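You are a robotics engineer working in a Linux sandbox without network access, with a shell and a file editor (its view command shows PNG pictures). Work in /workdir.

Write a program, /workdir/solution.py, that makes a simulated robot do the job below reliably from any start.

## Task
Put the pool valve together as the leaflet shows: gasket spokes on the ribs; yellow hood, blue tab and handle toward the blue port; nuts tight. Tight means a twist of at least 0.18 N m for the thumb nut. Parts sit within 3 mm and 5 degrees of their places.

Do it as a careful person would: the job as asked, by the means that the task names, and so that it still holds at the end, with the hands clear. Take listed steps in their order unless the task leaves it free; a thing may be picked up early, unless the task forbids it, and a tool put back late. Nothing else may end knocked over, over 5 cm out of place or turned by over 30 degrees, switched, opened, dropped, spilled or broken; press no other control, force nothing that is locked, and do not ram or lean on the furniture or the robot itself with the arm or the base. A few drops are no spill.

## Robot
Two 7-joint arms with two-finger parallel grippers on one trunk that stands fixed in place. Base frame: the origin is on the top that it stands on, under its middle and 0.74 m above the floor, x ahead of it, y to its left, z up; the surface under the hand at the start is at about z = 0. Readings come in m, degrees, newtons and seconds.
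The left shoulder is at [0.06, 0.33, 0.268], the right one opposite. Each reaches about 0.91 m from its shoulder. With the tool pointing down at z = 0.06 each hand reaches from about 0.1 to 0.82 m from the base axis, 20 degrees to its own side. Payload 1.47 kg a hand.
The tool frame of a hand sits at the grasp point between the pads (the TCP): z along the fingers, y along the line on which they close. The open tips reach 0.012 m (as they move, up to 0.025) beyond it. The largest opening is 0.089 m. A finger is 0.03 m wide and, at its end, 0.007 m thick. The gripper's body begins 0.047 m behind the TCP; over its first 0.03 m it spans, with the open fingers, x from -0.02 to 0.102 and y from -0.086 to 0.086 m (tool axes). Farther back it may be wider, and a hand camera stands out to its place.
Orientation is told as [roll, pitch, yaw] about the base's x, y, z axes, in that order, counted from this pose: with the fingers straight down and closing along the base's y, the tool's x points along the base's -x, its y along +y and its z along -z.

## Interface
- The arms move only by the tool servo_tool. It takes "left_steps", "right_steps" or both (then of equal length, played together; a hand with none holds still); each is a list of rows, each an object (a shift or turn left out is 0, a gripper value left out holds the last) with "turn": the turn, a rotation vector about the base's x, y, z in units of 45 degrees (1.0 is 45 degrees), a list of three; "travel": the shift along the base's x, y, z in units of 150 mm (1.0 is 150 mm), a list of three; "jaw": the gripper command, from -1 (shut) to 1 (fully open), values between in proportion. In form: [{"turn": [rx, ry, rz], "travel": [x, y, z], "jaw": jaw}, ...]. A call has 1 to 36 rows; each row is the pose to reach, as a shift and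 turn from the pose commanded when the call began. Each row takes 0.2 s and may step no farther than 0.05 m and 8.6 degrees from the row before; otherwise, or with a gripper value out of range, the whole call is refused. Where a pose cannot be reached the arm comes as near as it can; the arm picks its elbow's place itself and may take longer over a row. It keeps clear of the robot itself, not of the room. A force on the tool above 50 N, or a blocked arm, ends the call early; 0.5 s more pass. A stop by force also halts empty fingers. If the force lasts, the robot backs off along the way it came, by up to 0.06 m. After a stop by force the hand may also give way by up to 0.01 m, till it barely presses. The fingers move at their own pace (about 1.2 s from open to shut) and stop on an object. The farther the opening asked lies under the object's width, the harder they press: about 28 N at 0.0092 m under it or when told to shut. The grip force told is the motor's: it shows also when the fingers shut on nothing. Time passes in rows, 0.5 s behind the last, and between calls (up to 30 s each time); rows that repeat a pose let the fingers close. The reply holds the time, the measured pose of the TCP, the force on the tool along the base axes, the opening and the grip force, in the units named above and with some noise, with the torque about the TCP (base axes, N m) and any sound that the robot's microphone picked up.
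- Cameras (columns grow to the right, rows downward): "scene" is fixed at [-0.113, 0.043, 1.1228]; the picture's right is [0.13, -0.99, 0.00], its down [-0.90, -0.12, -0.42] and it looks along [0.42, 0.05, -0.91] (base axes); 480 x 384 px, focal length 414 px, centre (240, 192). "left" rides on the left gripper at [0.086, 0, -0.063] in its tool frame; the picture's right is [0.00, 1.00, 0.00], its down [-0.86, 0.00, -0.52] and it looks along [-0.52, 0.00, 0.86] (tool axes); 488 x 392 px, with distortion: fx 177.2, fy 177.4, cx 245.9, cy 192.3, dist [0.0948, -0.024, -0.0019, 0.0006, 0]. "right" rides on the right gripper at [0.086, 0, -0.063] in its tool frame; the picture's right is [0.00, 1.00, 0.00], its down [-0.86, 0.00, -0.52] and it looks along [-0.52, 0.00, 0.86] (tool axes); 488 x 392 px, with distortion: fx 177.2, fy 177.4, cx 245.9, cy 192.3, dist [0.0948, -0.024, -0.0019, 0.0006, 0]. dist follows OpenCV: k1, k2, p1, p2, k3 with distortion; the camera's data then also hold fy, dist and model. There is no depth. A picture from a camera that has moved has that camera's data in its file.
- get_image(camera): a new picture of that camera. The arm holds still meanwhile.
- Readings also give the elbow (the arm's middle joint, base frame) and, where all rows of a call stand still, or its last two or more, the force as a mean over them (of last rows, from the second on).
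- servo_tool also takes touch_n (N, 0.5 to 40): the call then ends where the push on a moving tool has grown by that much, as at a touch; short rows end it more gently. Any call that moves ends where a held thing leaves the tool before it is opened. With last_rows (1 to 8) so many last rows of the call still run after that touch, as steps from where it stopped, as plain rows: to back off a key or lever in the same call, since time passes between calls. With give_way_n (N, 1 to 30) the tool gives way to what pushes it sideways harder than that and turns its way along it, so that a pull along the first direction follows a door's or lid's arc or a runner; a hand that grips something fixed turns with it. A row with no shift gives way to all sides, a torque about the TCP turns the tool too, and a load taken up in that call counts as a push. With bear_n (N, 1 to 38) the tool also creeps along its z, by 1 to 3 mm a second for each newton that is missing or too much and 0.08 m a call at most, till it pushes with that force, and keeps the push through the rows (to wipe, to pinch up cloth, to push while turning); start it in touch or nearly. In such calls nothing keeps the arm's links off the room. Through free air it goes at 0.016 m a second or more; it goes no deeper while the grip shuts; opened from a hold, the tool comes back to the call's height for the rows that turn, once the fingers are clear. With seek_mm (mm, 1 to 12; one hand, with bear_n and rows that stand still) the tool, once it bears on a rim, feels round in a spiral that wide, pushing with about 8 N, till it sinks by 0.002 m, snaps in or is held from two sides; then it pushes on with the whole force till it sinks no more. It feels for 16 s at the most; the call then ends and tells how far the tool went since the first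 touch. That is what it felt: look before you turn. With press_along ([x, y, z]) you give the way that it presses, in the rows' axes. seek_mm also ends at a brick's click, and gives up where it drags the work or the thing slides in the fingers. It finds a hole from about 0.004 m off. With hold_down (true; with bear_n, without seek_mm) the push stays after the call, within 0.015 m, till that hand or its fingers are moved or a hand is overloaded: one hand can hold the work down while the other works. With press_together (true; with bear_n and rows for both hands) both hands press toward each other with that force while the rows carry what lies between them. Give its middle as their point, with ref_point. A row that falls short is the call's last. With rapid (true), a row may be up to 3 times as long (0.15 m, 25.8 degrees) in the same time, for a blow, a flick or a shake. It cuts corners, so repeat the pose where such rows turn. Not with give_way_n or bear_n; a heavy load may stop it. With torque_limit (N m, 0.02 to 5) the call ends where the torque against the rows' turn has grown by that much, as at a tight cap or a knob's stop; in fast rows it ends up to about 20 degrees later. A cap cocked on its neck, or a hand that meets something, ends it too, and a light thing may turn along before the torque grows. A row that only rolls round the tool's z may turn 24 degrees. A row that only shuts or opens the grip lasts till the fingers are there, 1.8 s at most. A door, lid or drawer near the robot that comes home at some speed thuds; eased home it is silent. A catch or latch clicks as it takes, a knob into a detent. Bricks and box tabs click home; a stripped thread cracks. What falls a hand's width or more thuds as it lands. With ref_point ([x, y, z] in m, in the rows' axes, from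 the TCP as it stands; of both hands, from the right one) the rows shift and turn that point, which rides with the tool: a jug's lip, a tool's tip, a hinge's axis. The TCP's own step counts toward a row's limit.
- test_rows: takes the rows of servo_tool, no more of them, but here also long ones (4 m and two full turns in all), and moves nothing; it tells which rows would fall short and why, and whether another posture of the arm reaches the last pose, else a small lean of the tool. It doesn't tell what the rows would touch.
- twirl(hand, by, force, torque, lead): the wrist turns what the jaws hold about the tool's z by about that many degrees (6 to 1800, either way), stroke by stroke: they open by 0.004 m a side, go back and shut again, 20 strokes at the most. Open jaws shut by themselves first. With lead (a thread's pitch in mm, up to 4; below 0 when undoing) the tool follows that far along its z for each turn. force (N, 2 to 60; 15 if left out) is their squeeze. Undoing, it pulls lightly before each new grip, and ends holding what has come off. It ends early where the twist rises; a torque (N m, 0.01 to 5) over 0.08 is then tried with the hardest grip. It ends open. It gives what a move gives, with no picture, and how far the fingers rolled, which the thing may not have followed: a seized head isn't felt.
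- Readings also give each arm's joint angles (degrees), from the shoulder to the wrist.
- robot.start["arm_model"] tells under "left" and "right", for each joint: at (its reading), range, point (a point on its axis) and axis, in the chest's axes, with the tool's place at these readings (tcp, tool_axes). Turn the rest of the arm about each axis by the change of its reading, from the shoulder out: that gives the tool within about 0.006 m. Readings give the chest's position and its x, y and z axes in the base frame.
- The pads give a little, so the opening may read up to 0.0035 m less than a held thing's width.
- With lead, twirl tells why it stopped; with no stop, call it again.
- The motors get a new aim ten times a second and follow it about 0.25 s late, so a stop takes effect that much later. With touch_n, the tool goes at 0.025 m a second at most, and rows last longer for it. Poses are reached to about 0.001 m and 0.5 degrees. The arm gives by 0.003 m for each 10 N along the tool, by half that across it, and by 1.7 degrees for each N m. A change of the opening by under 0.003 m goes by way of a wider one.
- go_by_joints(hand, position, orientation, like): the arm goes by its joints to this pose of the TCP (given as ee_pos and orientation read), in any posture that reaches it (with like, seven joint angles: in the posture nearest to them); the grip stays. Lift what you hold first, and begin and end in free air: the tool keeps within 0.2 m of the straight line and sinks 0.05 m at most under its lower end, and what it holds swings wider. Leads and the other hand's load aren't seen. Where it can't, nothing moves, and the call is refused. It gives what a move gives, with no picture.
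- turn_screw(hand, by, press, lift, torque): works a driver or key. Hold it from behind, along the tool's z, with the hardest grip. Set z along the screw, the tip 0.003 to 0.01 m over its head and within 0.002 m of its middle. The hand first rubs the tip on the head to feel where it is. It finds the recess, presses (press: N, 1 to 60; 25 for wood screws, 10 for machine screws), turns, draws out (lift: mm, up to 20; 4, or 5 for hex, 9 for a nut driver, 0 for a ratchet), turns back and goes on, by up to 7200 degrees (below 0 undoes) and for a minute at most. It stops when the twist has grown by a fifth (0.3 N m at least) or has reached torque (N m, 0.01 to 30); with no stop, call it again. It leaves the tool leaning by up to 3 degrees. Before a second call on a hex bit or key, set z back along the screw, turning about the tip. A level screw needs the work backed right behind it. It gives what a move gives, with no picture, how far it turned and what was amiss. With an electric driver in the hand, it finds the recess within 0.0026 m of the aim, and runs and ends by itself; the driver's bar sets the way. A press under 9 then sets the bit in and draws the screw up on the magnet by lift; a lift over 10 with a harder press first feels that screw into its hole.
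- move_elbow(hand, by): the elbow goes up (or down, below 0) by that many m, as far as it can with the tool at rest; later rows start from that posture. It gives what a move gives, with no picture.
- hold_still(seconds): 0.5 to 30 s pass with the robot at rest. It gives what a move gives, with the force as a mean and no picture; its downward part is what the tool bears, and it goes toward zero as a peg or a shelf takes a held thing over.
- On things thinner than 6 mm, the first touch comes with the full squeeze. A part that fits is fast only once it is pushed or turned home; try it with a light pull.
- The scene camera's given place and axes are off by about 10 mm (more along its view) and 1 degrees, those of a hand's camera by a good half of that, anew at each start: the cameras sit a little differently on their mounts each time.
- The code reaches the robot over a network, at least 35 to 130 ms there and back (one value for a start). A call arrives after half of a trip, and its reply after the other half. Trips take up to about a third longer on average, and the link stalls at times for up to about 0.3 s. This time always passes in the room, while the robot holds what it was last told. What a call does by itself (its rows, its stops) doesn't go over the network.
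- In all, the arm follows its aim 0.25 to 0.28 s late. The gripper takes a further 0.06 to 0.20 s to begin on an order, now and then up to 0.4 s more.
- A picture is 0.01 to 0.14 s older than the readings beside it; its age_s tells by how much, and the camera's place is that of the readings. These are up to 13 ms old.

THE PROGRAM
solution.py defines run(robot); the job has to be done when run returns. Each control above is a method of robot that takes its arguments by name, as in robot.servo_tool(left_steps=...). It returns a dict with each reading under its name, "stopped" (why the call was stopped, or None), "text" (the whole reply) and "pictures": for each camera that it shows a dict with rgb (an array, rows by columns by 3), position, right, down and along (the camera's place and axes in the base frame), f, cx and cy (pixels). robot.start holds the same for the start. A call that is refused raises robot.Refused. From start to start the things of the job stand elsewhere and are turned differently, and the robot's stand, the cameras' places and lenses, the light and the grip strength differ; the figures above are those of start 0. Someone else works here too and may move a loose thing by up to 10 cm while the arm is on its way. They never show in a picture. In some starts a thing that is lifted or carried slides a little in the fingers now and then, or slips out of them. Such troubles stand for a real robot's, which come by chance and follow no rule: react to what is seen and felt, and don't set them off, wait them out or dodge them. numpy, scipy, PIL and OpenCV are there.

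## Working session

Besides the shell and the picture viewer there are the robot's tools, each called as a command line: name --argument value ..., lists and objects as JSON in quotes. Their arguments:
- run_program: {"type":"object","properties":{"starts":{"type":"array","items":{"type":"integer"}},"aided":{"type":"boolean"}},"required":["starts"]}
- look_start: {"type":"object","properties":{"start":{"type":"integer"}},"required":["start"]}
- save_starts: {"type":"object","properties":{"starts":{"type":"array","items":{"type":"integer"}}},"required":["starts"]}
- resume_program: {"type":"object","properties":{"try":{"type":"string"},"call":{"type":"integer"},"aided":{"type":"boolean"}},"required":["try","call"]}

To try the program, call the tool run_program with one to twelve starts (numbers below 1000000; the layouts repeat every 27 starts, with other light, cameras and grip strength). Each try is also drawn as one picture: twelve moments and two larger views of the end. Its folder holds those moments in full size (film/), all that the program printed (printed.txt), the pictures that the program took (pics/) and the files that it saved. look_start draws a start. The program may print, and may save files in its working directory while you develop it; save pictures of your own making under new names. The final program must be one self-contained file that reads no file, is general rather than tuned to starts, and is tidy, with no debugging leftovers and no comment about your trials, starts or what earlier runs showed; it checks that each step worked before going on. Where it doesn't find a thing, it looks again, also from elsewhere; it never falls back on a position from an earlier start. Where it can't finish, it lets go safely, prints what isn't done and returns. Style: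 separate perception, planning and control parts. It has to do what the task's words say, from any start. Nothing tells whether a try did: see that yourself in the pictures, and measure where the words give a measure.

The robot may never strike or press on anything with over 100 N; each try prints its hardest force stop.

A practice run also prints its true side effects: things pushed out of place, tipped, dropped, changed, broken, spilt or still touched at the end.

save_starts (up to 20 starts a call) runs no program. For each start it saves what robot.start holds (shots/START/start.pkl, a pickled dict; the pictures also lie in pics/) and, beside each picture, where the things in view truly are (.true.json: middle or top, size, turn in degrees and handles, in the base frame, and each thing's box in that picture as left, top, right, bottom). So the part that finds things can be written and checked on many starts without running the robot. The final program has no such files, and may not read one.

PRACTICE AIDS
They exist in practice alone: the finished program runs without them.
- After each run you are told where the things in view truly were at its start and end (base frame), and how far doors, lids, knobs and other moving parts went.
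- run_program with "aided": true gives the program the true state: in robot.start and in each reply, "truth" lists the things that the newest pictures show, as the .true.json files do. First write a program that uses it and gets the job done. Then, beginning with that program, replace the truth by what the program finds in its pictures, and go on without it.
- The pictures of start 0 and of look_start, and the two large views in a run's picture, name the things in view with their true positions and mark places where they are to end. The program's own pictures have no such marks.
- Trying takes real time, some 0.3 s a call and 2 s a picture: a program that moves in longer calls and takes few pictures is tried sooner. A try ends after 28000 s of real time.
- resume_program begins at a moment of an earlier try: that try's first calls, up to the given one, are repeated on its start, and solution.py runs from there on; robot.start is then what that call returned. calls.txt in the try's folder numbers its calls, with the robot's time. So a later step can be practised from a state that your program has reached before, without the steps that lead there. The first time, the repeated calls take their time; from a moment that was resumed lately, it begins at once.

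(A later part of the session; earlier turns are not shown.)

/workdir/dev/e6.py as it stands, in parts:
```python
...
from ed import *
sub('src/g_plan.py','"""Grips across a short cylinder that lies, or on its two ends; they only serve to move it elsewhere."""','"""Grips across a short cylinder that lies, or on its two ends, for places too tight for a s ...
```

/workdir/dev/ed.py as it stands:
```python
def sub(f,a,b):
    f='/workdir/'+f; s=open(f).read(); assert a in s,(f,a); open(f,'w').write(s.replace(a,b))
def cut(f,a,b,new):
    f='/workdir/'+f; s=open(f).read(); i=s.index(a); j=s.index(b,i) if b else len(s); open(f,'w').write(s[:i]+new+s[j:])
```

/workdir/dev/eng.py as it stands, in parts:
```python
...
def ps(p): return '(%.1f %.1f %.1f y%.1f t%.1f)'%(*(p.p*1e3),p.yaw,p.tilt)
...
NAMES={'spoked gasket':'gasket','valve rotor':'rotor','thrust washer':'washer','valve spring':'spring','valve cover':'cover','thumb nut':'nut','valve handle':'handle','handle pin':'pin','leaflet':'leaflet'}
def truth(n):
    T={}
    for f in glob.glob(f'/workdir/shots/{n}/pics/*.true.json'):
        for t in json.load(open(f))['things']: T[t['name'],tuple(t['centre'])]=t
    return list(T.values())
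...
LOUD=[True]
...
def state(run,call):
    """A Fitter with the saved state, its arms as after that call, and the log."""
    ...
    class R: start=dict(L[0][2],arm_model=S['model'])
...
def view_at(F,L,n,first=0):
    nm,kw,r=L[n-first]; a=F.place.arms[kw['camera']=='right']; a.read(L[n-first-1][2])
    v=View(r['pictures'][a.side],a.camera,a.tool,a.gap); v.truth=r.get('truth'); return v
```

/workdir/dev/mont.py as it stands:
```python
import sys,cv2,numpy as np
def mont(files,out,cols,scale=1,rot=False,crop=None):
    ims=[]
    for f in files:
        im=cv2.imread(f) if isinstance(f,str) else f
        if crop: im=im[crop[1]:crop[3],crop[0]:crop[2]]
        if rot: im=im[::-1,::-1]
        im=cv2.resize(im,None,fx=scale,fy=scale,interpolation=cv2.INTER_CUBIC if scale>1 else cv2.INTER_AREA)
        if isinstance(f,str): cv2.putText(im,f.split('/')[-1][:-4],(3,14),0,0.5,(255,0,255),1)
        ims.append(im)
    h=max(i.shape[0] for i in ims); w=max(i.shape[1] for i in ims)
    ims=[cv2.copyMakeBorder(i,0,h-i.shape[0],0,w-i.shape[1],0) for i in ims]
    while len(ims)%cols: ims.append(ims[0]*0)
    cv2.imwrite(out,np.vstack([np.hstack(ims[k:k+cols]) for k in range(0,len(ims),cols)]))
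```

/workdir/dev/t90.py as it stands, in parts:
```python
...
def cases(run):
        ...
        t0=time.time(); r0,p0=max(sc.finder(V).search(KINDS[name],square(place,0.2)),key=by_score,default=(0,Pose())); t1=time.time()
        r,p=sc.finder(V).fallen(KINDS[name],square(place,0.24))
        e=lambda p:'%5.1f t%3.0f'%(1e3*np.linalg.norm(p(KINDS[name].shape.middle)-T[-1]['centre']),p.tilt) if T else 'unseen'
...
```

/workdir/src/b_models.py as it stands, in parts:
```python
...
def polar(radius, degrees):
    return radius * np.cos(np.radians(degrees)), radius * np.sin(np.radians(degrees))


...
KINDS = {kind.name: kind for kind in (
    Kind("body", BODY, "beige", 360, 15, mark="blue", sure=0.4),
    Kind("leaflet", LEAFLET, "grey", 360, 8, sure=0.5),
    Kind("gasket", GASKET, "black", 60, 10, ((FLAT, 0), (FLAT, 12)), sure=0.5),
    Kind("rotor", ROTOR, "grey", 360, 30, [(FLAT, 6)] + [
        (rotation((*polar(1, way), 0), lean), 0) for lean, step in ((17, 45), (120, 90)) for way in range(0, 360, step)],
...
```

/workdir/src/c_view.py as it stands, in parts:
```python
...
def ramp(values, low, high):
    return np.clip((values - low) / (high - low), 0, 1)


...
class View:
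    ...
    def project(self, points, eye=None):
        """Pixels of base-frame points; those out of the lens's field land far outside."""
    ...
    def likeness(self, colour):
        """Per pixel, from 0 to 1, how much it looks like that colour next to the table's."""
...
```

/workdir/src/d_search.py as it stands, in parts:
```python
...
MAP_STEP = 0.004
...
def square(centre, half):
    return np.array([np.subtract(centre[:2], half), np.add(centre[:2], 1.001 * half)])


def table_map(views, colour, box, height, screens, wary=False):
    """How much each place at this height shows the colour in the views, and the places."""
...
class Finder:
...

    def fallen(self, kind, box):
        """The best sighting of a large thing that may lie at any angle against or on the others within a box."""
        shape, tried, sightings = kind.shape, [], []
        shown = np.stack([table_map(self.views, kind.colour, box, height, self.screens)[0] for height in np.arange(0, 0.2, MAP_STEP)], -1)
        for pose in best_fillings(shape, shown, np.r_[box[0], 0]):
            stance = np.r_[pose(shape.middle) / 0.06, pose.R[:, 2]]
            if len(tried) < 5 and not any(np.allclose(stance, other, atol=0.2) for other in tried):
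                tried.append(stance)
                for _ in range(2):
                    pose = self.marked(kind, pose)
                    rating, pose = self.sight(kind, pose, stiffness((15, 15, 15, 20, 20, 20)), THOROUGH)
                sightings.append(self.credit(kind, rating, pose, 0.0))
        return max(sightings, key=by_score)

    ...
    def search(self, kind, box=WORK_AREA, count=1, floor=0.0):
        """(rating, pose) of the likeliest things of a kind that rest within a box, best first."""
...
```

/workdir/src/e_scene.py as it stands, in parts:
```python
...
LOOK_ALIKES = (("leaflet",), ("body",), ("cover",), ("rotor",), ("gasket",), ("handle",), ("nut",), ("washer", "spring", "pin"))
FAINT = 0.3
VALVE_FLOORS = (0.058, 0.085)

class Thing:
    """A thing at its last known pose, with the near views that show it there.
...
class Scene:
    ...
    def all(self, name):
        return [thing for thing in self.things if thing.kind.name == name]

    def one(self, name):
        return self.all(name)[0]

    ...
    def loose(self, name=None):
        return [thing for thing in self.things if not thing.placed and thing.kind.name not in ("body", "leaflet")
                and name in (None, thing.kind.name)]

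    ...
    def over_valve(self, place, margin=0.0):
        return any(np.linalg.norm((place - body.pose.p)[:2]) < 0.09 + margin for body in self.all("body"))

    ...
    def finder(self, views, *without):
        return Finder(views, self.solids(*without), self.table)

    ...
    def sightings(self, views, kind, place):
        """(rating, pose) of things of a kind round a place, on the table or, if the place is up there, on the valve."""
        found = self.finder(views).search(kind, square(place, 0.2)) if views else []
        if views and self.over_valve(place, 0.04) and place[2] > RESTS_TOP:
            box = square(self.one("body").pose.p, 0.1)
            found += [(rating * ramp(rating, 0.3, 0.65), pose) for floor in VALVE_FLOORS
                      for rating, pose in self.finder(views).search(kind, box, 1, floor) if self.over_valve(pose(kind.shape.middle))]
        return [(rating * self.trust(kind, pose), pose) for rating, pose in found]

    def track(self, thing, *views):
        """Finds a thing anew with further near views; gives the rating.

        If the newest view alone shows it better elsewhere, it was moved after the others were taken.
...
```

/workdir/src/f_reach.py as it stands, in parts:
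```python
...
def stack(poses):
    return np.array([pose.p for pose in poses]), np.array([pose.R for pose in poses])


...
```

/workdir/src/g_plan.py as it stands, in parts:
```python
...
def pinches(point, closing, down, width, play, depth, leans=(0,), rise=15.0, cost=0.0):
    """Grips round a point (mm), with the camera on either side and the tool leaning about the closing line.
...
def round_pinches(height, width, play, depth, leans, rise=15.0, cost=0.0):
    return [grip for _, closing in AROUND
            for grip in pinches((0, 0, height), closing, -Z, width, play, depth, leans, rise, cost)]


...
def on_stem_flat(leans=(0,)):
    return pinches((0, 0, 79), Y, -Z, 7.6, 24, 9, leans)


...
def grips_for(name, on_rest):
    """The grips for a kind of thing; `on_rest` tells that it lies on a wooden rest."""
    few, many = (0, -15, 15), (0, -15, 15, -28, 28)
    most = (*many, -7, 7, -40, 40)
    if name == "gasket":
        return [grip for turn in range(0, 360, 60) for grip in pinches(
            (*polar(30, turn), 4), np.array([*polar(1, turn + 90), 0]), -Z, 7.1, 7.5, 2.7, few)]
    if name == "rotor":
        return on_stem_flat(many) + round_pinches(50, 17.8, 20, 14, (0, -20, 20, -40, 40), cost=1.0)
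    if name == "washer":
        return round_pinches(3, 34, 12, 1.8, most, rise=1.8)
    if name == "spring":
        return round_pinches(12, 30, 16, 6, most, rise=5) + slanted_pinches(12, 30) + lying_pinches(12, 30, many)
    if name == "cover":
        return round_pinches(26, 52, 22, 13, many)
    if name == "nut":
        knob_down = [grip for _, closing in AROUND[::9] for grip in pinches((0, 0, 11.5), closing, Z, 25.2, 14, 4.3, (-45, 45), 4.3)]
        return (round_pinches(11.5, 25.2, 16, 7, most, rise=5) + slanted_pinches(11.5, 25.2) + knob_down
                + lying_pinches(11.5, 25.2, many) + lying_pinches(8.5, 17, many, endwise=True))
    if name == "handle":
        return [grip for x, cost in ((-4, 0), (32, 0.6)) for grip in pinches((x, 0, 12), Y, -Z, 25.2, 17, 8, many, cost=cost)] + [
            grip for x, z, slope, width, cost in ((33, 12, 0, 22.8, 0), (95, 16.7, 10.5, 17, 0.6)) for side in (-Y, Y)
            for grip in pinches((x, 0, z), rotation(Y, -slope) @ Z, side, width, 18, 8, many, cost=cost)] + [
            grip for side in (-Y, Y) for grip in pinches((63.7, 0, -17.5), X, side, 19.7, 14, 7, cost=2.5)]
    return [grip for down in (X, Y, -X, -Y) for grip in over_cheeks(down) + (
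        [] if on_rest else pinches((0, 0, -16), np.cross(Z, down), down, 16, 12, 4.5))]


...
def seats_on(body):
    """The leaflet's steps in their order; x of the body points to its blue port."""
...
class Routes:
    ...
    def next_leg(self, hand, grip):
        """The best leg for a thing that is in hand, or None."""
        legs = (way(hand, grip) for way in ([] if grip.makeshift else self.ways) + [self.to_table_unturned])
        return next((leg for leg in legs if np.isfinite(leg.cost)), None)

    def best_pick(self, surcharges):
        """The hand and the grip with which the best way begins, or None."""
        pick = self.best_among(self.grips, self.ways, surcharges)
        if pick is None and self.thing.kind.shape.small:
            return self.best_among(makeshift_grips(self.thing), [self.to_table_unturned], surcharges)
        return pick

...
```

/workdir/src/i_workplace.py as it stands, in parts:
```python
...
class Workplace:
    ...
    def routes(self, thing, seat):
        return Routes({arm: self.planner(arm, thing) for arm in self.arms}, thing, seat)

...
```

```bash
cd /workdir && export OPENBLAS_NUM_THREADS=1 && cat > dev/t91.py <<'E'
from t90 import *
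run='032_start128'
for st,name,place,pics,l in cases(run):
    F,L=state(run,st); sc=F.scene; sc.things=[t for t in sc.things if t.kind.name!=name]
    print(l); print([(t.kind.name,t.pose.p.round(3)) for t in sc.things])
    V=[view_at(F,L,n) for n in pics]; T=[t for v in V for t in (v.truth['things'] if isinstance(v.truth,dict) else v.truth) if NAMES.get(t['name'])==name]
    print(T[-1])
    for half in (0.24,0.16):
        r,p=sc.finder(V).fallen(KINDS[name],square(place,half)); print(half,r,p)
    r,p=sc.finder(V).fallen(KINDS[name],square(sc.one('body').pose.p,0.16)); print('body',r,p)
E
cd dev && python3 t91.py; cat eng.py; cat x_drop.py
```

```text
 122.8 find gasket [0.3607 0.2158 0.1427] 0.0307 (394.1 252.1 98.2 y43.8 t1.9) | err [ 9.  13.  -0.8] true y-168 t30
[('leaflet', array([0.64, 0.23, 0.  ])), ('body', array([0.34, 0.2 , 0.  ])), ('cover', array([0.21, 0.03, 0.  ])), ('rotor', array([0.24, 0.4 , 0.02])), ('handle', array([ 0.67, -0.21,  0.01])), ('nut', array([ 0.28, -0.16,  0.  ])), ('nut', array([ 0.4 , -0.31,  0.  ])), ('nut', array([ 0.41, -0.08,  0.  ])), ('nut', array([ 0.13, -0.22,  0.  ])), ('washer', array([0.24, 0.25, 0.  ])), ('spring', array([0.46, 0.43, 0.  ])), ('pin', array([ 0.5 , -0.09,  0.02]))]
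{'name': 'spoked gasket', 'centre': [0.385, 0.239, 0.103], 'size': [0.113, 0.113, 0.008], 'yaw': -168.0, 'tilt': 30, 'foot_top_z': [0.061, 0.144]}
0.24 0.565344757359056 <eng.Pose object at 0x7fab66d6ee70>
0.16 0.5664815809678448 <eng.Pose object at 0x7fab66d662d0>
body 0.5451035845783819 <eng.Pose object at 0x7fab66d66db0>
 135.8 find gasket [ 0.3401  0.1999 -0.    ] 0.128 (421.0 263.2 -1.0 y1.2 t4.6) | err [  36.    23.9 -100. ] true y-168 t30
[('leaflet', array([0.64, 0.23, 0.  ])), ('body', array([0.34, 0.2 , 0.  ])), ('cover', array([0.21, 0.03, 0.  ])), ('rotor', array([0.24, 0.4 , 0.02])), ('handle', array([ 0.67, -0.21,  0.01])), ('nut', array([ 0.28, -0.16,  0.  ])), ('nut', array([ 0.4 , -0.31,  0.  ])), ('nut', array([ 0.41, -0.08,  0.  ])), ('nut', array([ 0.13, -0.22,  0.  ])), ('washer', array([0.24, 0.25, 0.  ])), ('spring', array([0.46, 0.43, 0.  ])), ('pin', array([ 0.5 , -0.09,  0.02]))]
{'name': 'spoked gasket', 'centre': [0.385, 0.239, 0.103], 'size': [0.113, 0.113, 0.008], 'yaw': -168.0, 'tilt': 30, 'foot_top_z': [0.061, 0.144]}
0.24 0.5307433505450235 <eng.Pose object at 0x7fab683c6450>
0.16 0.5825147346295549 <eng.Pose object at 0x7fab6622d1f0>
body 0.5185081039398038 <eng.Pose object at 0x7fab683c5af0>
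import glob,json,sys,time,pickle
sys.path.append('/workdir/dev')
for _f in sorted(glob.glob('/workdir/src/[a-z]_*.py')): exec(compile(open(_f).read(),_f,'exec'))
from mont import mont
np.set_printoptions(suppress=True,linewidth=200,precision=2)
def tp(r,s): return Pose(r[s+'_ee_pos'],Rotation.from_euler('xyz',r[s+'_orientation'],degrees=True).as_matrix()@np.diag([-1,1,-1]))
def ps(p): return '(%.1f %.1f %.1f y%.1f t%.1f)'%(*(p.p*1e3),p.yaw,p.tilt)
def overlay(v,items,scale=5,pad=12,box=None,gamma=0.8,rot=True,screens=(),dot=14):
    T=[Trace(s,p,v,screens,2) for s,p in items]; px=np.vstack([t.pixels for t in T]+[np.zeros((0,2))])
    if box is None:
        if not len(px): return np.zeros((50,50,3),np.uint8)
        box=[*np.maximum(px.min(0)-pad,0).astype(int),*np.minimum(px.max(0)+pad,v.size).astype(int)]
    im=(255*(v.image[box[1]:box[3],box[0]:box[2],::-1]/255)**gamma).astype(np.uint8)
    if scale>50: scale=scale/max(im.shape)
    im=cv2.resize(im,None,fx=scale,fy=scale,interpolation=cv2.INTER_CUBIC)
    for p in px:
        q=((p-box[:2]+0.5)*scale-0.5); cv2.circle(im,tuple((q*16).astype(int)),dot,(0,255,0),-1,cv2.LINE_AA,4)
    return im[::-1,::-1].copy() if rot else im
FULL=[0,0,488,392]
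NAMES={'spoked gasket':'gasket','valve rotor':'rotor','thrust washer':'washer','valve spring':'spring','valve cover':'cover','thumb nut':'nut','valve handle':'handle','handle pin':'pin','leaflet':'leaflet'}
def truth(n):
    T={}
    for f in glob.glob(f'/workdir/shots/{n}/pics/*.true.json'):
        for t in json.load(open(f))['things']: T[t['name'],tuple(t['centre'])]=t
    return list(T.values())
def note(*a):
    def f(a):
        if isinstance(a,Pose): return ps(a)
        if isinstance(a,(float,np.floating)): return '%.4g'%a
        if isinstance(a,np.ndarray): return np.array2string(a,precision=4 if np.abs(a).max(initial=0)<1 else 2,suppress_small=True,max_line_width=300)
        return str(a)
    if LOUD[0]: print(*[f(x) for x in a],flush=True)
LOUD=[True]
def load(run):
    f=open(glob.glob(f'/workdir/runs/{run}*/log.pkl')[0],'rb'); L=[]
    while True:
        try: L.append(pickle.load(f))
        except EOFError: return L
def all_truth(n):
    T={}
    for m in (n%27,n%27+27):
        for t in truth(m): T.setdefault((t['name'],tuple(np.round(t['centre'],2))),t)
    return list(T.values())
def compare(scene,n):
    T=all_truth(n); out=[]
    for th in scene.things:
        c=[t for t in T if NAMES.get(t['name'])==th.kind.name]
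        if c:
            t=min(c,key=lambda t:np.linalg.norm(t['centre']-th.middle)); out.append('%s %.0f/%.0f'%(th.kind.name[:4],1e3*np.linalg.norm(t['centre']-th.middle),th.pose.tilt-t['tilt']))
    return ' '.join(out)+' MISSING '+str(scene.missing())
def state(run,call):
    """A Fitter with the saved state, its arms as after that call, and the log."""
    L=load(run); S=pickle.load(open(glob.glob(f'/workdir/runs/{run}*/state_{call}.pkl')[0],'rb'))
    class R: start=dict(L[0][2],arm_model=S['model'])
    F=Fitter(R); sc=F.scene
    for n,p,Rm,placed in S['things']:
        t=Thing(KINDS[n],Pose(p,Rm)); t.placed=placed; sc.things.append(t)
    sc.table=Table.__new__(Table); vars(sc.table).update(S['table']); sc.fence_in()
    for a,(p,Rm,tint) in zip(F.place.arms,S['cams']): a.camera.mount,a.camera.table_tint=Pose(p,Rm),tint
    return F,L
def view_at(F,L,n,first=0):
    nm,kw,r=L[n-first]; a=F.place.arms[kw['camera']=='right']; a.read(L[n-first-1][2])
    v=View(r['pictures'][a.side],a.camera,a.tool,a.gap); v.truth=r.get('truth'); return v

# ---- practice: let parts fall near the valve, to exercise the recovery ----
_travel = Workplace.travel
def _travel_dropping(W, arm, goal, alone=True):
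    if not hasattr(W, '_rng'):
        W._rng = np.random.default_rng(int(abs(W.robot.start['left_ee_pos'][0]) * 1e4) + int(abs(W.robot.start['right_ee_pos'][1]) * 1e4) + SALT)
        W._todo = list(W._rng.choice(DROPS, min(len(DROPS), COUNT), replace=False)); note('FAULT plan', W._todo)
    thing = arm.held
    if thing and thing.kind.name in W._todo and W.scene.over_valve(goal.p, 0.02) and not W.scene.over_valve(thing.middle):
        W._todo.remove(thing.kind.name)
        W.park(W.other(arm)); other = W.other(arm)
        obstacles = W.obstacles(arm, thing) + [arm_cloud(other.linkage, other.joints, other.tool, other.gap)]
        way = way_between(arm.linkage, arm.tool, goal, arm.gap, arm.grip.tool.inv(thing.kind.shape.corners), obstacles)
        centre, far = W.scene.one('body').pose.p, W._rng.uniform(*RADII) + 0.5 * thing.kind.shape.radius
        if way:
            fine = spaced(arm.tool, way, 0.03)
            k = next((i for i, t in enumerate(fine) if np.linalg.norm(((t @ arm.grip.tool.inv)(thing.kind.shape.middle) - centre)[:2]) < far), len(fine) - 1)
            arm.move(*fine[:k + 1][::-3][::-1], speed=0.24)
            note('FAULT drop', thing.kind.name, thing.pose, far)
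            arm.held, thing.astray = None, True
            arm.set_fingers(arm.gap + 0.012)
            raise Setback('let go on purpose')
    _travel(W, arm, goal, alone)
Workplace.travel = _travel_dropping
```

```bash
cd /workdir && cat src/c_view.py && cat src/a_geometry.py
```

```text
# ======================================================================================
# Perception: pictures, and fitting shapes to them
# ======================================================================================

WORK_AREA = np.array([(0.0, -0.84), (0.74, 0.84)])
QUICK, THOROUGH = (2.5, 1.5, 0.8), (5, 3.5, 2.5, 2, 1.5, 1, 0.8)
FROM_AFAR = (18, 14, 12, 10, 8, 6, 5, 4, 3, 3, 2, 2, 1.2, 1.2, 0.8, 0.7)


def table_grid(box, step, height=0.0):
    xs, ys = (np.arange(low, high, step) for low, high in box.T)
    return np.stack(np.broadcast_arrays(xs[:, None], ys, height), -1)


def sample(image, pixels):
    """Bilinear samples of an image at an array of pixels."""
    flat, width = pixels.reshape(-1, 2), 1024
    padded = np.zeros(((len(flat) // width + 1) * width, 2), np.float32)
    padded[:len(flat)] = flat
    values = cv2.remap(image, padded.reshape(-1, width, 2), None, cv2.INTER_LINEAR, borderMode=cv2.BORDER_REPLICATE)
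    return values.reshape(-1, *image.shape[2:])[:len(flat)].reshape(*pixels.shape[:-1], *image.shape[2:])


def ramp(values, low, high):
    return np.clip((values - low) / (high - low), 0, 1)


class Camera:
    """A hand camera: its true place on the tool, and the tint in which it shows the table."""

    def __init__(self):
        self.mount, self.table_tint = CAMERA, None

    def learn_tint(self, views):
        tints = []
        for view in views:
            points = table_grid(WORK_AREA, 0.02).reshape(-1, 3)
            tints.append(sample(view.tints(), view.project(points[view.sees(points)])))
        tints = np.vstack(tints)
        warm = tints[:, 1] < np.percentile(tints[:, 1], 25) + 0.1
        self.table_tint = np.median(tints[warm], axis=0)

    def find_mount(self, views):
        """Places the camera to a few mm by the dark outline of the open fingers."""
        shape, eye = fingers(round(views[0].gap, 3)), CAMERA.p
        points, tangents = shape.outline(eye)
        out = unit(np.cross(tangents, points - eye))
        ahead, behind = (np.isfinite(shape.cast(eye, points + s * MM * out - eye)[0]) for s in (1, -1))
        rim = (ahead != behind) & (points[:, 2] > -0.02)
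        points, out = points[rim], np.where(ahead[rim, None], -out[rim], out[rim])
        light = np.log(np.max([view.image.mean(2) for view in views], axis=0) + 10)
        best = np.zeros(3)
        for spans, steps, width in (((16, 16, 42), (2, 2, 3), 2.0), ((3, 3, 5), (0.5, 0.5, 1), 0.8)):
            axes = [np.arange(-span, span + 0.01, step) * MM for span, step in zip(spans, steps)]
            shifts = best + np.stack(np.meshgrid(*axes), -1).reshape(-1, 3)
            smooth = cv2.GaussianBlur(light, (0, 0), width)
            outside, inside = (sample(smooth, views[0].project(
                CAMERA.inv(points + s * width * MM * out) - shifts[:, None], Pose())) for s in (1, -1))
            best = shifts[(np.clip(outside - inside, -0.5, 0.5).mean(1) - 0.3 * inside.std(1)).argmax()]
        self.mount = CAMERA @ Pose(best)


class View:
    """One picture of a hand camera, with the pose and opening of that hand."""

    def __init__(self, picture, camera, tool, gap):
        self.image = np.asarray(picture["rgb"], np.float32)
        self.focal = np.array([picture["f"], picture.get("fy", picture["f"])])
        self.centre = np.array([picture["cx"], picture["cy"]]) - 0.5
        self.lens = picture.get("dist", [0.0] * 5)
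        self.size = np.array(self.image.shape[1::-1])
        self.camera, self.tool, self.gap, self.masks = camera, tool, gap, {}

    @property
    def eye(self):
        return self.tool @ self.camera.mount

    def project(self, points, eye=None):
        """Pixels of base-frame points; those out of the lens's field land far outside."""
        eye = eye or self.eye
        local = (points - eye.p) @ eye.R
        depth = np.maximum(local[..., 2], 1e-4)
        x, y = local[..., 0] / depth, local[..., 1] / depth
        r2 = np.minimum(x * x + y * y, 3.5)
        k1, k2, p1, p2, k3 = self.lens
        radial = 1 + r2 * (k1 + r2 * (k2 + r2 * k3))
        bent = np.stack([x * radial + 2 * p1 * x * y + p2 * (r2 + 2 * x * x),
                         y * radial + 2 * p2 * x * y + p1 * (r2 + 2 * y * y)], -1)
        return np.where((r2 < 3.5)[..., None], bent * self.focal + self.centre, -1e3)

    def sees(self, points, screens=(), wary=False):
        """Which points lie in the picture and behind neither the own gripper nor a (shape, pose) screen.

        A wary look takes the screens to be a little larger than they are.
        """
        pixels, eye = self.project(points), self.eye.p
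        seen = ((pixels > 2) & (pixels < self.size - 3)).all(-1)
        rays = points - eye
        gripper = fingers(round(self.gap, 3)), self.tool, (1.7 if wary else 0.7) * MM
        grown = [(shape, pose, 2 * MM + 0.04 * shape.radius if wary else -0.2 * MM) for shape, pose in screens]
        for shape, pose, margin in [gripper] + grown:
            centre = pose(shape.middle) - eye
            along = np.clip(rays @ centre / (rays * rays).sum(1), 0, 1)
            near = seen & (np.linalg.norm(along[:, None] * rays - centre, axis=1) < shape.radius + margin)
            if near.any():
                seen[near] = shape.cast(pose.inv(eye), rays[near] @ pose.R, -margin)[0] > 0.995
        return seen

    def tints(self):
        """Per pixel the logarithms of red over green, of blue over red, and of green."""
        red, green, blue = cv2.split(np.log(cv2.GaussianBlur(self.image, (0, 0), 0.5) + 4))
        return cv2.merge([red - green, blue - red, green])

    def likeness(self, colour):
        """Per pixel, from 0 to 1, how much it looks like that colour next to the table's."""
        if colour not in self.masks:
            redness, coolness, light = cv2.split(self.tints() - self.camera.table_tint)
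            hue = cv2.GaussianBlur(redness + 0.2 * coolness, (0, 0), 1.0)
            red, blue = ramp(redness, 0.35, 0.55), ramp(coolness, 0.85, 1.15)
            neutral, gold = ramp(coolness, 0.22, 0.42) * (1 - blue), ramp(coolness, -0.12, -0.3) * (1 - red)
            glare = ramp(light - cv2.blur(light, (61, 61)), 0.22, 0.35) * ramp(light, 0.1, 0.25) * ramp(coolness, 0.4, 0.25)
            self.masks[colour] = {
                "red": red, "blue": blue, "grey": neutral, "steel": neutral, "brass": np.maximum(gold, glare), "yellow": gold,
                "chrome": np.maximum(neutral, cv2.dilate(neutral, np.ones((3, 3))) * ramp(coolness, 0.02, 0.2)),
                "shiny": neutral * ramp(light, -0.85, -0.5), "white": neutral * ramp(light, -0.6, -0.15),
                "black": ramp(coolness, 0.12, 0.32) * (1 - blue) * ramp(light, -0.1, -0.5),
                "beige": ramp(coolness + 2 * hue, 0.1, 0.2) * ramp(coolness, 0.46, 0.36),
                "wood": ramp(hue, 0.015, 0.035) * ramp(coolness, 0.03, 0.08) * ramp(coolness, 0.36, 0.28),
                "table": ramp(np.abs(coolness), 0.24, 0.16) * ramp(hue, 0.08, 0.05)}[colour].astype(np.float32)
        return self.masks[colour]


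class Trace:
    """The edges of a shape that one view should show, and the contrast found across them."""

    STEP = 0.5

    def __init__(self, shape, pose, view, screens, reach):
        self.view, eye = view, pose.inv(view.eye.p)
        points, tangents = shape.outline(eye)
        keep = np.flatnonzero(view.sees(pose(points), screens))
        keep = keep[shape.cast(eye, points[keep] - eye, 0.15 * MM)[0] > 0.99]
        pixels = view.project(pose(points[keep]))
        along = view.project(pose(points[keep] + MM * tangents[keep])) - pixels
        distinct = np.linalg.norm(along, axis=1) > 0.1
        self.points, self.pixels, along = points[keep[distinct]], pixels[distinct], unit(along[distinct])
        self.normals = along @ [[0, 1], [-1, 0]]
        steps = np.arange(-reach - 1, reach + 1.01, self.STEP)
        across = self.pixels[:, None] + steps[:, None] * self.normals[:, None]
        profile = sum(sample(view.image, across + s * along[:, None]) for s in (-1, 0, 1)) / 3
        change = np.linalg.norm(profile[:, 2:] - profile[:, :-2], axis=2)
        self.contrast = change / np.sqrt(profile.sum((1, 2))[:, None] / (3 * len(steps)) + 30)
        self.offsets = steps[1:-1]

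    def errors(self, pose, eye=None):
        """How far the shape's edges at this pose lie from where the trace was laid."""
        return ((self.view.project(pose(self.points), eye) - self.pixels) * self.normals).sum(1)

    def match(self, expected, spread):
        """Per point how far the strongest near edge lies from the expected place, and its weight."""
        left, middle, right = self.contrast[:, :-2], self.contrast[:, 1:-1], self.contrast[:, 2:]
        apart = (self.offsets[1:-1] - expected[:, None]) / spread
        merit = np.where((middle >= left) & (middle > right), np.sqrt(middle) * np.exp(-0.5 * apart ** 2), 0)
        rows, best = np.arange(len(merit)), merit.argmax(1)
        a, b, c = left[rows, best], middle[rows, best], right[rows, best]
        found = self.offsets[1:-1][best] + self.STEP * np.clip(0.5 * (c - a) / (2 * b - a - c + 1e-9), -1, 1)
        miss = found - expected
        return miss, (merit[rows, best] > 0) * b ** 2 / (b ** 2 + 0.64) / (1 + (2 * miss / spread) ** 2)


def slopes(function, step=1e-5):
    """A function's value at six zeros, and its derivatives there."""
    value = function(np.zeros(6))
    return value, np.stack([(function(step * e) - value) / step for e in np.eye(6)], 1)


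def stiffness(slack, axes=np.eye(3)):
    """How firmly a guess is held that may be off by `slack` (three mm, three degrees) in these axes."""
    turn = np.kron(np.eye(2), axes)
    return turn @ np.diag(1 / (np.multiply(slack, [MM] * 3 + [np.radians(1)] * 3)) ** 2) @ turn.T


def fit(shape, guess, views, firmness, screens=(), spreads=QUICK, cameras=()):
    """The pose near `guess` at which the shape's edges match the views, and the share of edges found.

    The mounts of the given cameras are corrected along with it.
    """
    pose, mounts, support = guess, [camera.mount for camera in cameras], 0.0
    for spread in spreads:
        traces = [Trace(shape, pose, view, screens, np.ceil(2.5 * spread)) for view in views]
        for _ in range(2):
            normal = block_diag(firmness, *[stiffness((2, 2, 3, 1, 1, 1), CAMERA.R)] * len(cameras))
            pairs = [(pose, guess)] + [(camera.mount, mount) for camera, mount in zip(cameras, mounts)]
            pull = normal @ np.hstack([np.r_[b.p - a.p, np.radians(turn_between(a.R, b.R))] for a, b in pairs])
            weights = []
            for trace in traces:
                view = trace.view
                expected, by_pose = slopes(lambda s: trace.errors(pose.nudged(s)))
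                jacobian = np.hstack([by_pose] + [
                    slopes(lambda s: trace.errors(pose, view.tool @ camera.mount.nudged(s)))[1]
                    if camera is view.camera else 0 * by_pose for camera in cameras])
                miss, weight = trace.match(expected, spread)
                weights.append(weight)
                weighted = jacobian.T * weight / (0.3 * spread) ** 2 / np.sqrt(1 + len(miss) / 10)
                normal, pull = normal + weighted @ jacobian, pull + weighted @ miss
            step = np.linalg.solve(normal, pull).reshape(-1, 6)
            pose, support = pose.nudged(step[0]), np.hstack(weights).sum() / (len(np.hstack(weights)) + 10)
            for camera, correction in zip(cameras, step[1:]):
                camera.mount = camera.mount.nudged(correction)
    return pose, support
import re
from contextlib import suppress
from functools import cached_property, lru_cache, partial
from itertools import product
from operator import itemgetter

import cv2
import numpy as np
from scipy.linalg import block_diag
from scipy.ndimage import gaussian_filter, map_coordinates, maximum_filter
from scipy.spatial import ConvexHull
from scipy.spatial.transform import Rotation, Slerp

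# ======================================================================================
# Geometry: poses and solids
# ======================================================================================

MM = 0.001
X, Y, Z = np.eye(3)
by_score = itemgetter(0)


def unit(v):
    return v / np.maximum(np.linalg.norm(v, axis=-1, keepdims=True), 1e-12)


def rotation(axis, degrees):
    return Rotation.from_rotvec(unit(np.asarray(axis, float)) * np.radians(degrees)).as_matrix()


def turn_between(a, b):
    """Rotation vector in degrees that takes the orientation a to b."""
    return Rotation.from_matrix(b @ a.T).as_rotvec(degrees=True)


def angle_between(a, b):
    return np.degrees(np.arctan2(np.linalg.norm(np.cross(a, b)), np.dot(a, b)))


def wrap(degrees, period=360.0):
    return (degrees + period / 2) % period - period / 2


class Pose:
    """A rigid placement; `a @ b` chains two, and `a(points)` maps points."""

    def __init__(self, p=(0, 0, 0), R=np.eye(3)):
        self.p, self.R = np.array(p, float), np.array(R, float)

    def __matmul__(self, other):
        return Pose(self(other.p), self.R @ other.R)

    def __call__(self, points):
        return np.asarray(points) @ self.R.T + self.p

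    @property
    def inv(self):
        return Pose(-self.R.T @ self.p, self.R.T)

    @property
    def yaw(self):
        return np.degrees(np.arctan2(self.R[1, 0], self.R[0, 0]))

    @property
    def tilt(self):
        return angle_between(self.R[:, 2], Z)

    def apart(self, other):
        """How far another pose is from this one, in m and degrees."""
        return np.linalg.norm(other.p - self.p), np.linalg.norm(turn_between(self.R, other.R))

    def shifted(self, by):
        return Pose(self.p + by, self.R)

    def turned(self, R, about=None):
        about = self.p if about is None else about
        return Pose(about + R @ (self.p - about), R @ self.R)

    def nudged(self, step):
        """Shifted by step[:3] and turned about its own origin by step[3:] (radians)."""
        return Pose(self.p + step[:3], Rotation.from_rotvec(step[3:]).as_matrix() @ self.R)


def upright(x, y, z=0.0, yaw=0.0):
    return Pose((x, y, z), rotation(Z, yaw))


class Solid:
    """A convex piece of a shape, given in mm; a colour of None cuts it away."""

    def __init__(self, corners, colour, lines=None, barrel=None):
        self.corners, self.colour, self.barrel = np.asarray(corners, float) * MM, colour, barrel
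        hull = ConvexHull(self.corners)
        keep = np.unique(hull.equations.round(6), axis=0, return_index=True)[1]
        self.planes = hull.equations[keep]
        self.lines = self.creases(hull) if lines is None else lines

    def creases(self, hull):
        lines = []
        for i, face in enumerate(hull.simplices):
            for j in hull.neighbors[i]:
                if j > i and hull.equations[i, :3] @ hull.equations[j, :3] < 0.97:
                    a, b = self.corners[np.intersect1d(face, hull.simplices[j])]
                    count = max(2, int(np.linalg.norm(b - a) / (2.5 * MM)))
                    along = (np.arange(count)[:, None] + 0.5) / count
                    lines.append((a + along * (b - a), np.tile(unit(b - a), (count, 1))))
        return lines


def block(x, y, z, colour, yaw=0.0):
    return Solid(np.array([(a, b, c) for a in x for b in y for c in z]) @ rotation(Z, yaw).T, colour)


def prism(outline, z, colour):
    return Solid([(a, b, c) for a, b in outline for c in z], colour)


def barrel(radius, z, colour, at=(0, 0, 0), axis=Z):
    """A cylinder, or with two radii a cone, from z[0] to z[1] along an axis through `at`."""
    radii, at, axis = np.broadcast_to(radius, 2), np.asarray(at, float), np.asarray(axis, float)
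    u = unit(np.cross(axis, Z if abs(axis[2]) < 0.9 else Y))

    def ring(count):
        a = np.linspace(0, 2 * np.pi, count, endpoint=False)[:, None]
        return np.cos(a) * u + np.sin(a) * np.cross(axis, u)

    sides = 12 if radii.max() < 6 else 24 if radii.max() < 30 else 48
    grow = 1 / np.cos(np.pi / sides) if colour is None else 1
    corners = [at + h * axis + r * grow * ring(sides) for r, h in zip(radii, z)]
    rim = ring(sides * 2)
    lines = [((at + h * axis + r * rim) * MM, np.cross(axis, rim)) for r, h in zip(radii, z)]
    ends = [(at + h * axis) * MM for h in z]
    return Solid(np.vstack(corners), colour, lines, (ends, radii * MM, axis))


class Shape:
    """Solids added and cut away in order, with the edges that a camera can see on them."""

    def __init__(self, *solids):
        self.solids = solids
        self.planes = np.vstack([s.planes for s in solids]).astype(np.float32)
        sizes = [len(s.planes) for s in solids]
        self.firsts = np.cumsum([0] + sizes[:-1])
        self.filled = np.array([s.colour is not None for s in solids])
        self.inward = np.repeat(np.where(self.filled, 1, -1), sizes).astype(np.float32)
        self.corners = np.vstack([s.corners for s in solids if s.colour])
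        self.middle = (self.corners.min(0) + self.corners.max(0)) / 2
        self.radius = np.linalg.norm(self.corners - self.middle, axis=1).max()
        self.small = self.radius < 0.03

    def distance(self, points):
        """A lower bound of the distance to the surface, negative inside."""
        heights = self.planes[:, :3] @ np.asarray(points, np.float32).T + self.planes[:, 3:]
        result = np.full(len(points), np.inf)
        for first, solid in zip(self.firsts, self.solids):
            d = heights[first:first + len(solid.planes)].max(0)
            result = np.minimum(result, d) if solid.colour else np.maximum(result, -d)
        return result

    def cast(self, eye, rays, shrink=0.0):
        """Per ray the multiple of it at which it first meets the shape, and the solid met."""
        height = (self.planes[:, :3] @ eye + self.planes[:, 3] + shrink * self.inward).astype(np.float32)
        slope = np.asarray(rays, np.float32) @ self.planes[:, :3].T
        slope[slope == 0] = 1e-12
        cross = -height / slope
        enter = np.maximum.reduceat(np.where(slope < 0, cross, -1e9), self.firsts, axis=1)
        leave = np.minimum.reduceat(np.where(slope > 0, cross, 1e9), self.firsts, axis=1)
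        probe = np.where(self.filled, enter, leave) + 1e-5
        owner = np.full(probe.shape, -1)
        for k in range(len(self.solids)):
            within = (enter[:, k, None] < probe) & (probe < leave[:, k, None])
            owner[within] = k if self.filled[k] else -1
        probe[(owner < 0) | (probe < 0)] = np.inf
        rows, first = np.arange(len(probe)), probe.argmin(1)
        return probe[rows, first], np.where(np.isfinite(probe[rows, first]), owner[rows, first], -1)

    def is_crease(self, points, tangents):
        side = unit(np.cross(tangents, (0.31, 0.53, 0.79)))
        a = np.linspace(0, 2 * np.pi, 24, endpoint=False)[:, None, None]
        around = points + 0.9 * MM * (np.cos(a) * side + np.sin(a) * np.cross(tangents, side))
        filled = (self.distance(around.reshape(-1, 3)) < 0).reshape(24, -1).mean(0)
        return (filled > 0.04) & (filled < 0.41) | (filled > 0.66) & (filled < 0.88)

    @cached_property
    def edges(self):
        points, tangents = (np.vstack(v) for v in zip(*[l for s in self.solids for l in s.lines]))
        keep = self.is_crease(points, tangents)
        return points[keep], tangents[keep]

    @cached_property
    def inner(self):
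        """Some points spread through the material."""
        points = np.random.default_rng(0).uniform(self.corners.min(0), self.corners.max(0), (3000, 3))
        return points[self.distance(points) < 0][:150]

    def outline(self, eye):
        """Points and tangents of the creases and of the barrels' sides as seen from `eye`."""
        sides = [line for s in self.solids if s.barrel and s.colour for line in barrel_sides(*s.barrel, eye)]
        if not sides:
            return self.edges
        points, tangents = (np.vstack(v) for v in zip(*sides))
        keep = np.abs(self.distance(points)) < 0.4 * MM
        return np.vstack([self.edges[0], points[keep]]), np.vstack([self.edges[1], tangents[keep]])


def barrel_sides(ends, radii, axis, eye):
    """The two lines along which a barrel's wall turns away from the eye."""
    length = np.linalg.norm(ends[1] - ends[0])
    up = (eye - ends[0]) @ axis
    out = eye - ends[0] - up * axis
    cosine = (radii[0] + (radii[1] - radii[0]) * up / length) / max(np.linalg.norm(out), 1e-9)
    count = int(length / (2 * MM))
    if abs(cosine) >= 1 or count < 2:
        return []
    along, lines = (np.arange(count)[:, None] + 0.5) / count, []
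    for sign in (1, -1):
        radial = cosine * unit(out) + sign * np.sqrt(1 - cosine ** 2) * np.cross(axis, unit(out))
        a, b = ends[0] + radii[0] * radial, ends[1] + radii[1] * radial
        lines.append((a + along * (b - a), np.tile(unit(b - a), (count, 1))))
    return lines
```

```bash
cd /workdir && export OPENBLAS_NUM_THREADS=1 && cat > /tmp/e.py <<'E'
import sys; sys.path.append('/workdir/dev')
from ed import sub
sub('src/c_view.py','''        return self.masks[colour]
''','''        return self.masks[colour]

    def ignoring(self, colour, screens):
        """A copy of the view in which a colour counts for nothing where it shows these (shape, pose) things."""
        view, mask = copy(self), self.likeness(colour).copy()
        for shape, pose in screens:
            pixels = self.project(pose(shape.corners))
            if (pixels > -1e3).all():
                cv2.fillConvexPoly(mask, cv2.convexHull(pixels.astype(np.int32)), 0)
        view.masks = {colour: mask}
        return view
''')
sub('src/a_geometry.py','from contextlib import suppress\n','from contextlib import suppress\nfrom copy import copy\n')
sub('src/d_search.py','''    def fallen(self, kind, box):
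        """The best sighting of a large thing that may lie at any angle against or on the others within a box."""
        shape, tried, sightings = kind.shape, [], []
        shown = np.stack([table_map(self.views, kind.colour, box, height, self.screens)[0] for height in np.arange(0, 0.2, MAP_STEP)], -1)
''','''    def fallen(self, kind, box, others):
        """The best sighting of a large thing that may lie at any angle within a box, and is none of the `others`."""
        shape, tried, sightings = kind.shape, [], []
        views = [view.ignoring(kind.colour, others) for view in self.views]
        shown = np.stack([table_map(views, kind.colour, box, height, self.screens)[0] for height in np.arange(0, 0.2, MAP_STEP)], -1)
''')
sub('dev/t90.py',"r,p=sc.finder(V).fallen(KINDS[name],square(place,0.24))","r,p=sc.finder(V).fallen(KINDS[name],square(place,0.24),[(t.kind.shape,t.pose) for t in sc.loose()+sc.all('leaflet') if not t.kind.shape.small and name!='handle'])")
E
python3 /tmp/e.py && cd dev && ls ../runs | grep -E "^03[123]" | tr '\n' ' '; echo; (python3 t90.py 032_start128 033_start139 033_start140 033_start141 033_start142 033_start143 033_start144 > /tmp/a.txt 2>&1 &  python3 t90.py 033_start145 033_start146 033_start147 033_start148 033_start149 033_start150 > /tmp/b.txt 2>&1; wait); cat /tmp/a.txt /tmp/b.txt
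```

```text
031_start115 031_start116 031_start117 031_start118 031_start119 031_start120 031_start121 031_start122 031_start123 031_start133 031_start134 031_start138 032_start124 032_start125 032_start126 032_start127 032_start128 032_start129 032_start130 032_start131 032_start132 032_start135 032_start136 032_start137 033_start139 033_start140 033_start141 033_start142 033_start143 033_start144 033_start145 033_start146 033_start147 033_start148 033_start149 033_start150 
032_start128 gasket [58, 61] true t 30 | old 0.00 189.2 t  0 | new 0.82   1.0 t 30 0.3 s 1.5 s
032_start128 gasket [64, 67] true t 30 | old 0.13 109.3 t  5 | new 0.81   0.8 t150 0.4 s 2.0 s
033_start139 rotor [90, 93] true t 120 | old 0.66   1.1 t120 | new 0.47 291.0 t 41 1.5 s 2.4 s
033_start139 rotor [100, 103] true t 120 | old 0.55   1.1 t119 | new 0.46   7.6 t111 2.1 s 2.3 s
033_start140 rotor [88, 93] true t 16 | old 0.86   0.4 t 16 | new 0.86   0.5 t 16 1.2 s 2.2 s
033_start140 cover [232, 235] true t 0 | old 0.91   1.5 t  0 | new 0.91   1.5 t  0 0.3 s 2.4 s
033_start141 cover [157, 160] true t 0 | old 0.91   0.7 t  0 | new 0.91   0.7 t  0 0.3 s 2.3 s
033_start142 rotor [97, 100] true t 16 | old 0.96   1.1 t 16 | new 0.95   1.1 t 16 1.4 s 2.3 s
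033_start143 rotor [85, 88] true t 121 | old 0.37 225.6 t110 | new 0.43 296.9 t 71 6.7 s 2.2 s
033_start143 rotor [94, 97] true t 121 | old 0.58   1.4 t121 | new 0.33   2.8 t113 6.4 s 2.4 s
033_start144 gasket [63, 66] true t 180 | old 0.79   0.4 t  0 | new 0.79   0.4 t180 0.3 s 1.9 s
033_start145 cover [158, 163] true t 180 | old 0.29  13.7 t  1 | new 0.30  63.5 t 46 0.3 s 2.3 s
033_start145 cover [172, 175] true t 180 | old 0.00 469.3 t  0 | new 0.27 153.5 t 49 0.0 s 2.2 s
033_start146 rotor [90, 93] true t 16 | old 0.83   2.3 t 17 | new 0.39 354.1 t 75 1.4 s 2.1 s
033_start146 cover [205, 208] true t 0 | old 1.00   1.4 t  0 | new 1.00   1.4 t  0 0.3 s 2.0 s
033_start147 cover [180, 183] true t 24 | old 0.31  40.1 t  7 | new 0.90   1.1 t 24 0.3 s 2.2 s
033_start147 cover [196, 199] true t 24 | old 0.32  36.5 t  6 | new 0.31  40.2 t147 0.3 s 2.1 s
033_start148 rotor [85, 88] true t 119 | old 0.71   1.0 t119 | new 0.76   1.0 t119 1.6 s 2.1 s
033_start148 rotor [91, 94] true t 119 | old 0.87   0.7 t119 | new 0.87   0.7 t119 0.9 s 2.0 s
033_start149 rotor [90, 93] true t 120 | old 0.57   1.6 t121 | new 0.39 387.6 t 89 3.8 s 2.2 s
033_start149 rotor [104, 107] true t 120 | old 0.23  39.3 t124 | new 0.48   0.5 t121 1.6 s 1.9 s
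033_start150 cover [163, 166] true t 25 | old 0.37  36.9 t  8 | new 0.93   0.8 t 25 0.3 s 2.2 s
033_start150 cover [177, 180] true t 25 | old 0.29  39.5 t  5 | new 0.24  48.2 t126 0.3 s 2.1 s
```

```bash
cd /workdir && export OPENBLAS_NUM_THREADS=1 && cat > /tmp/e.py <<'E'
import sys; sys.path.append('/workdir/dev')
from ed import sub
sub('src/e_scene.py','''                      for rating, pose in self.finder(views).search(kind, box, 1, floor) if self.over_valve(pose(kind.shape.middle))]
''','''                      for rating, pose in self.finder(views).search(kind, box, 1, floor) if self.over_valve(pose(kind.shape.middle))]
        if views and kind.name in LARGE_PARTS and all(rating < kind.sure for rating, _ in found):
            others = [(thing.kind.shape, thing.pose) for thing in self.loose() + self.all("leaflet") if not thing.kind.shape.small]
            rating, pose = self.finder(views).fallen(kind, square(place, 0.24), others)
            found.append((rating * ramp(rating, 0.45, 0.65), pose))
''')
sub('src/e_scene.py','''FAINT = 0.3
''','''LARGE_PARTS = ("gasket", "rotor", "cover", "handle")
FAINT = 0.3
''')
sub('src/e_scene.py','''        """(rating, pose) of things of a kind round a place, on the table or, if the place is up there, on the valve."""''','''        """(rating, pose) of things of a kind round a place: on the table, up on the valve, or fallen against something."""''')
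sub('src/g_plan.py','''        return on_stem_flat(many) + round_pinches(50, 17.8, 20, 14, (0, -20, 20, -40, 40), cost=1.0)
''','''        return on_stem_flat(many) + round_pinches(50, 17.8, 20, 14, (0, -20, 20, -40, 40), cost=1.0) + [
            grip for turn in range(60, 301, 30) for grip in pinches(
                (*polar(47, turn), 3), Z, np.array([*polar(-1, turn), 0]), 10, 20, 11, (0, -20, 20), cost=1.0)]
''')
E
python3 /tmp/e.py && cat > dev/t92.py <<'E'
from t90 import *
LOUD[0]=False
for run in sys.argv[1:]:
    done=False
    for st,name,place,pics,l in cases(run):
        F,L=state(run,st); sc=F.scene; sc.things=[t for t in sc.things if t.kind.name!=name]
        V=[view_at(F,L,n) for n in pics]
        r,p=max(sc.sightings(V,KINDS[name],place),key=by_score,default=(0,None))
        if r<0.45: print(run,name,'weak',round(r,2)); continue
        th=Thing(KINDS[name],p); sc.things.append(th)
        seat=next(s for s in seats_on(sc.one('body').pose) if s.kind.name==name)
        t0=time.time(); R=F.place.routes(th,seat); LOUD[0]=True; print(run,round(r,2),end=' ')
        pick=R.best_pick({a:0 for a in F.arms}); LOUD[0]=False
        if pick:
            leg=R.next_leg(*pick); print('   leg',round(leg.cost,2),ps(leg.goal),'taken' if leg.taken else 'seat' if leg.seat else 'table','%.1f s'%(time.time()-t0))
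        else: print('NO PICK',ps(p),ps(sc.one('body').pose))
E
cd dev; (python3 t92.py 032_start128 033_start139 033_start143 033_start147 > /tmp/a.txt 2>&1 &  python3 t92.py 033_start148 033_start149 033_start150 > /tmp/b.txt 2>&1; wait); cat /tmp/a.txt /tmp/b.txt
```

```text
032_start128 0.82 choose gasket (385.9 240.4 98.7 y79.7 t30.1) to_seat 1.825 right (397.5 210.6 122.4 y135.3 t149.9)
   leg 0.99 (340.1 199.9 50.0 y30.1 t0.0) seat 0.4 s
032_start128 0.81 choose gasket (385.9 240.6 99.1 y-100.4 t30.0) to_seat 1.798 right (397.4 210.7 122.7 y135.2 t150.0)
   leg 0.99 (340.1 199.9 50.0 y-149.9 t0.0) seat 0.4 s
033_start139 0.66 choose rotor (465.9 375.4 51.5 y-56.7 t120.1) to_other_hand 5.83 right (438.3 354.5 101.8 y141.3 t148.1)
   leg 3.88 (460.0 120.0 130.0 y-157.8 t45.0) taken 10.5 s
033_start139 0.55 choose rotor (465.9 374.5 51.8 y-34.2 t119.3) to_other_hand 5.735 right (444.9 349.4 103.3 y145.8 t150.4)
   leg 3.91 (460.0 120.0 130.0 y180.0 t45.0) taken 11.9 s
033_start143 rotor weak 0.37
033_start143 0.58 choose rotor (377.9 279.7 52.1 y155.0 t121.0) to_other_hand 5.094 left (408.8 265.5 102.7 y67.7 t148.9)
   leg 3.23 (460.0 0.0 130.0 y-90.0 t45.0) taken 15.0 s
033_start147 0.9 choose cover (299.3 -72.7 36.2 y-44.8 t24.4) to_seat 0.9923 left (293.3 -86.1 68.5 y-74.0 t155.6)
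   leg 0.38 (340.0 100.0 85.0 y-89.9 t0.0) seat 0.5 s
033_start147 cover weak 0.32
033_start148 0.71 choose rotor (401.2 369.6 51.9 y-165.6 t119.1) to_other_hand 4.998 left (430.2 353.7 103.2 y50.1 t149.9)
   leg 3.19 (460.0 120.0 130.0 y-129.2 t45.0) taken 18.0 s
033_start148 0.87 choose rotor (401.4 369.5 51.8 y-170.7 t119.4) to_other_hand 4.987 left (427.1 349.3 103.3 y48.0 t150.4)
   leg 3.19 (460.0 120.0 130.0 y-129.2 t45.0) taken 16.1 s
033_start149 0.57 choose rotor (545.4 276.6 51.4 y57.2 t120.7) to_other_hand 6.142 left (510.6 317.5 88.3 y177.7 t135.4)
   leg 3.1 (460.0 120.0 130.0 y139.9 t45.0) taken 9.7 s
033_start149 rotor weak 0.23
033_start150 0.93 choose cover (325.2 -73.4 37.2 y-150.8 t25.1) to_seat 0.9504 left (321.2 -87.8 69.2 y-86.2 t154.9)
   leg 0.31 (340.1 100.0 85.0 y-90.1 t0.0) seat 0.5 s
033_start150 cover weak 0.29
```

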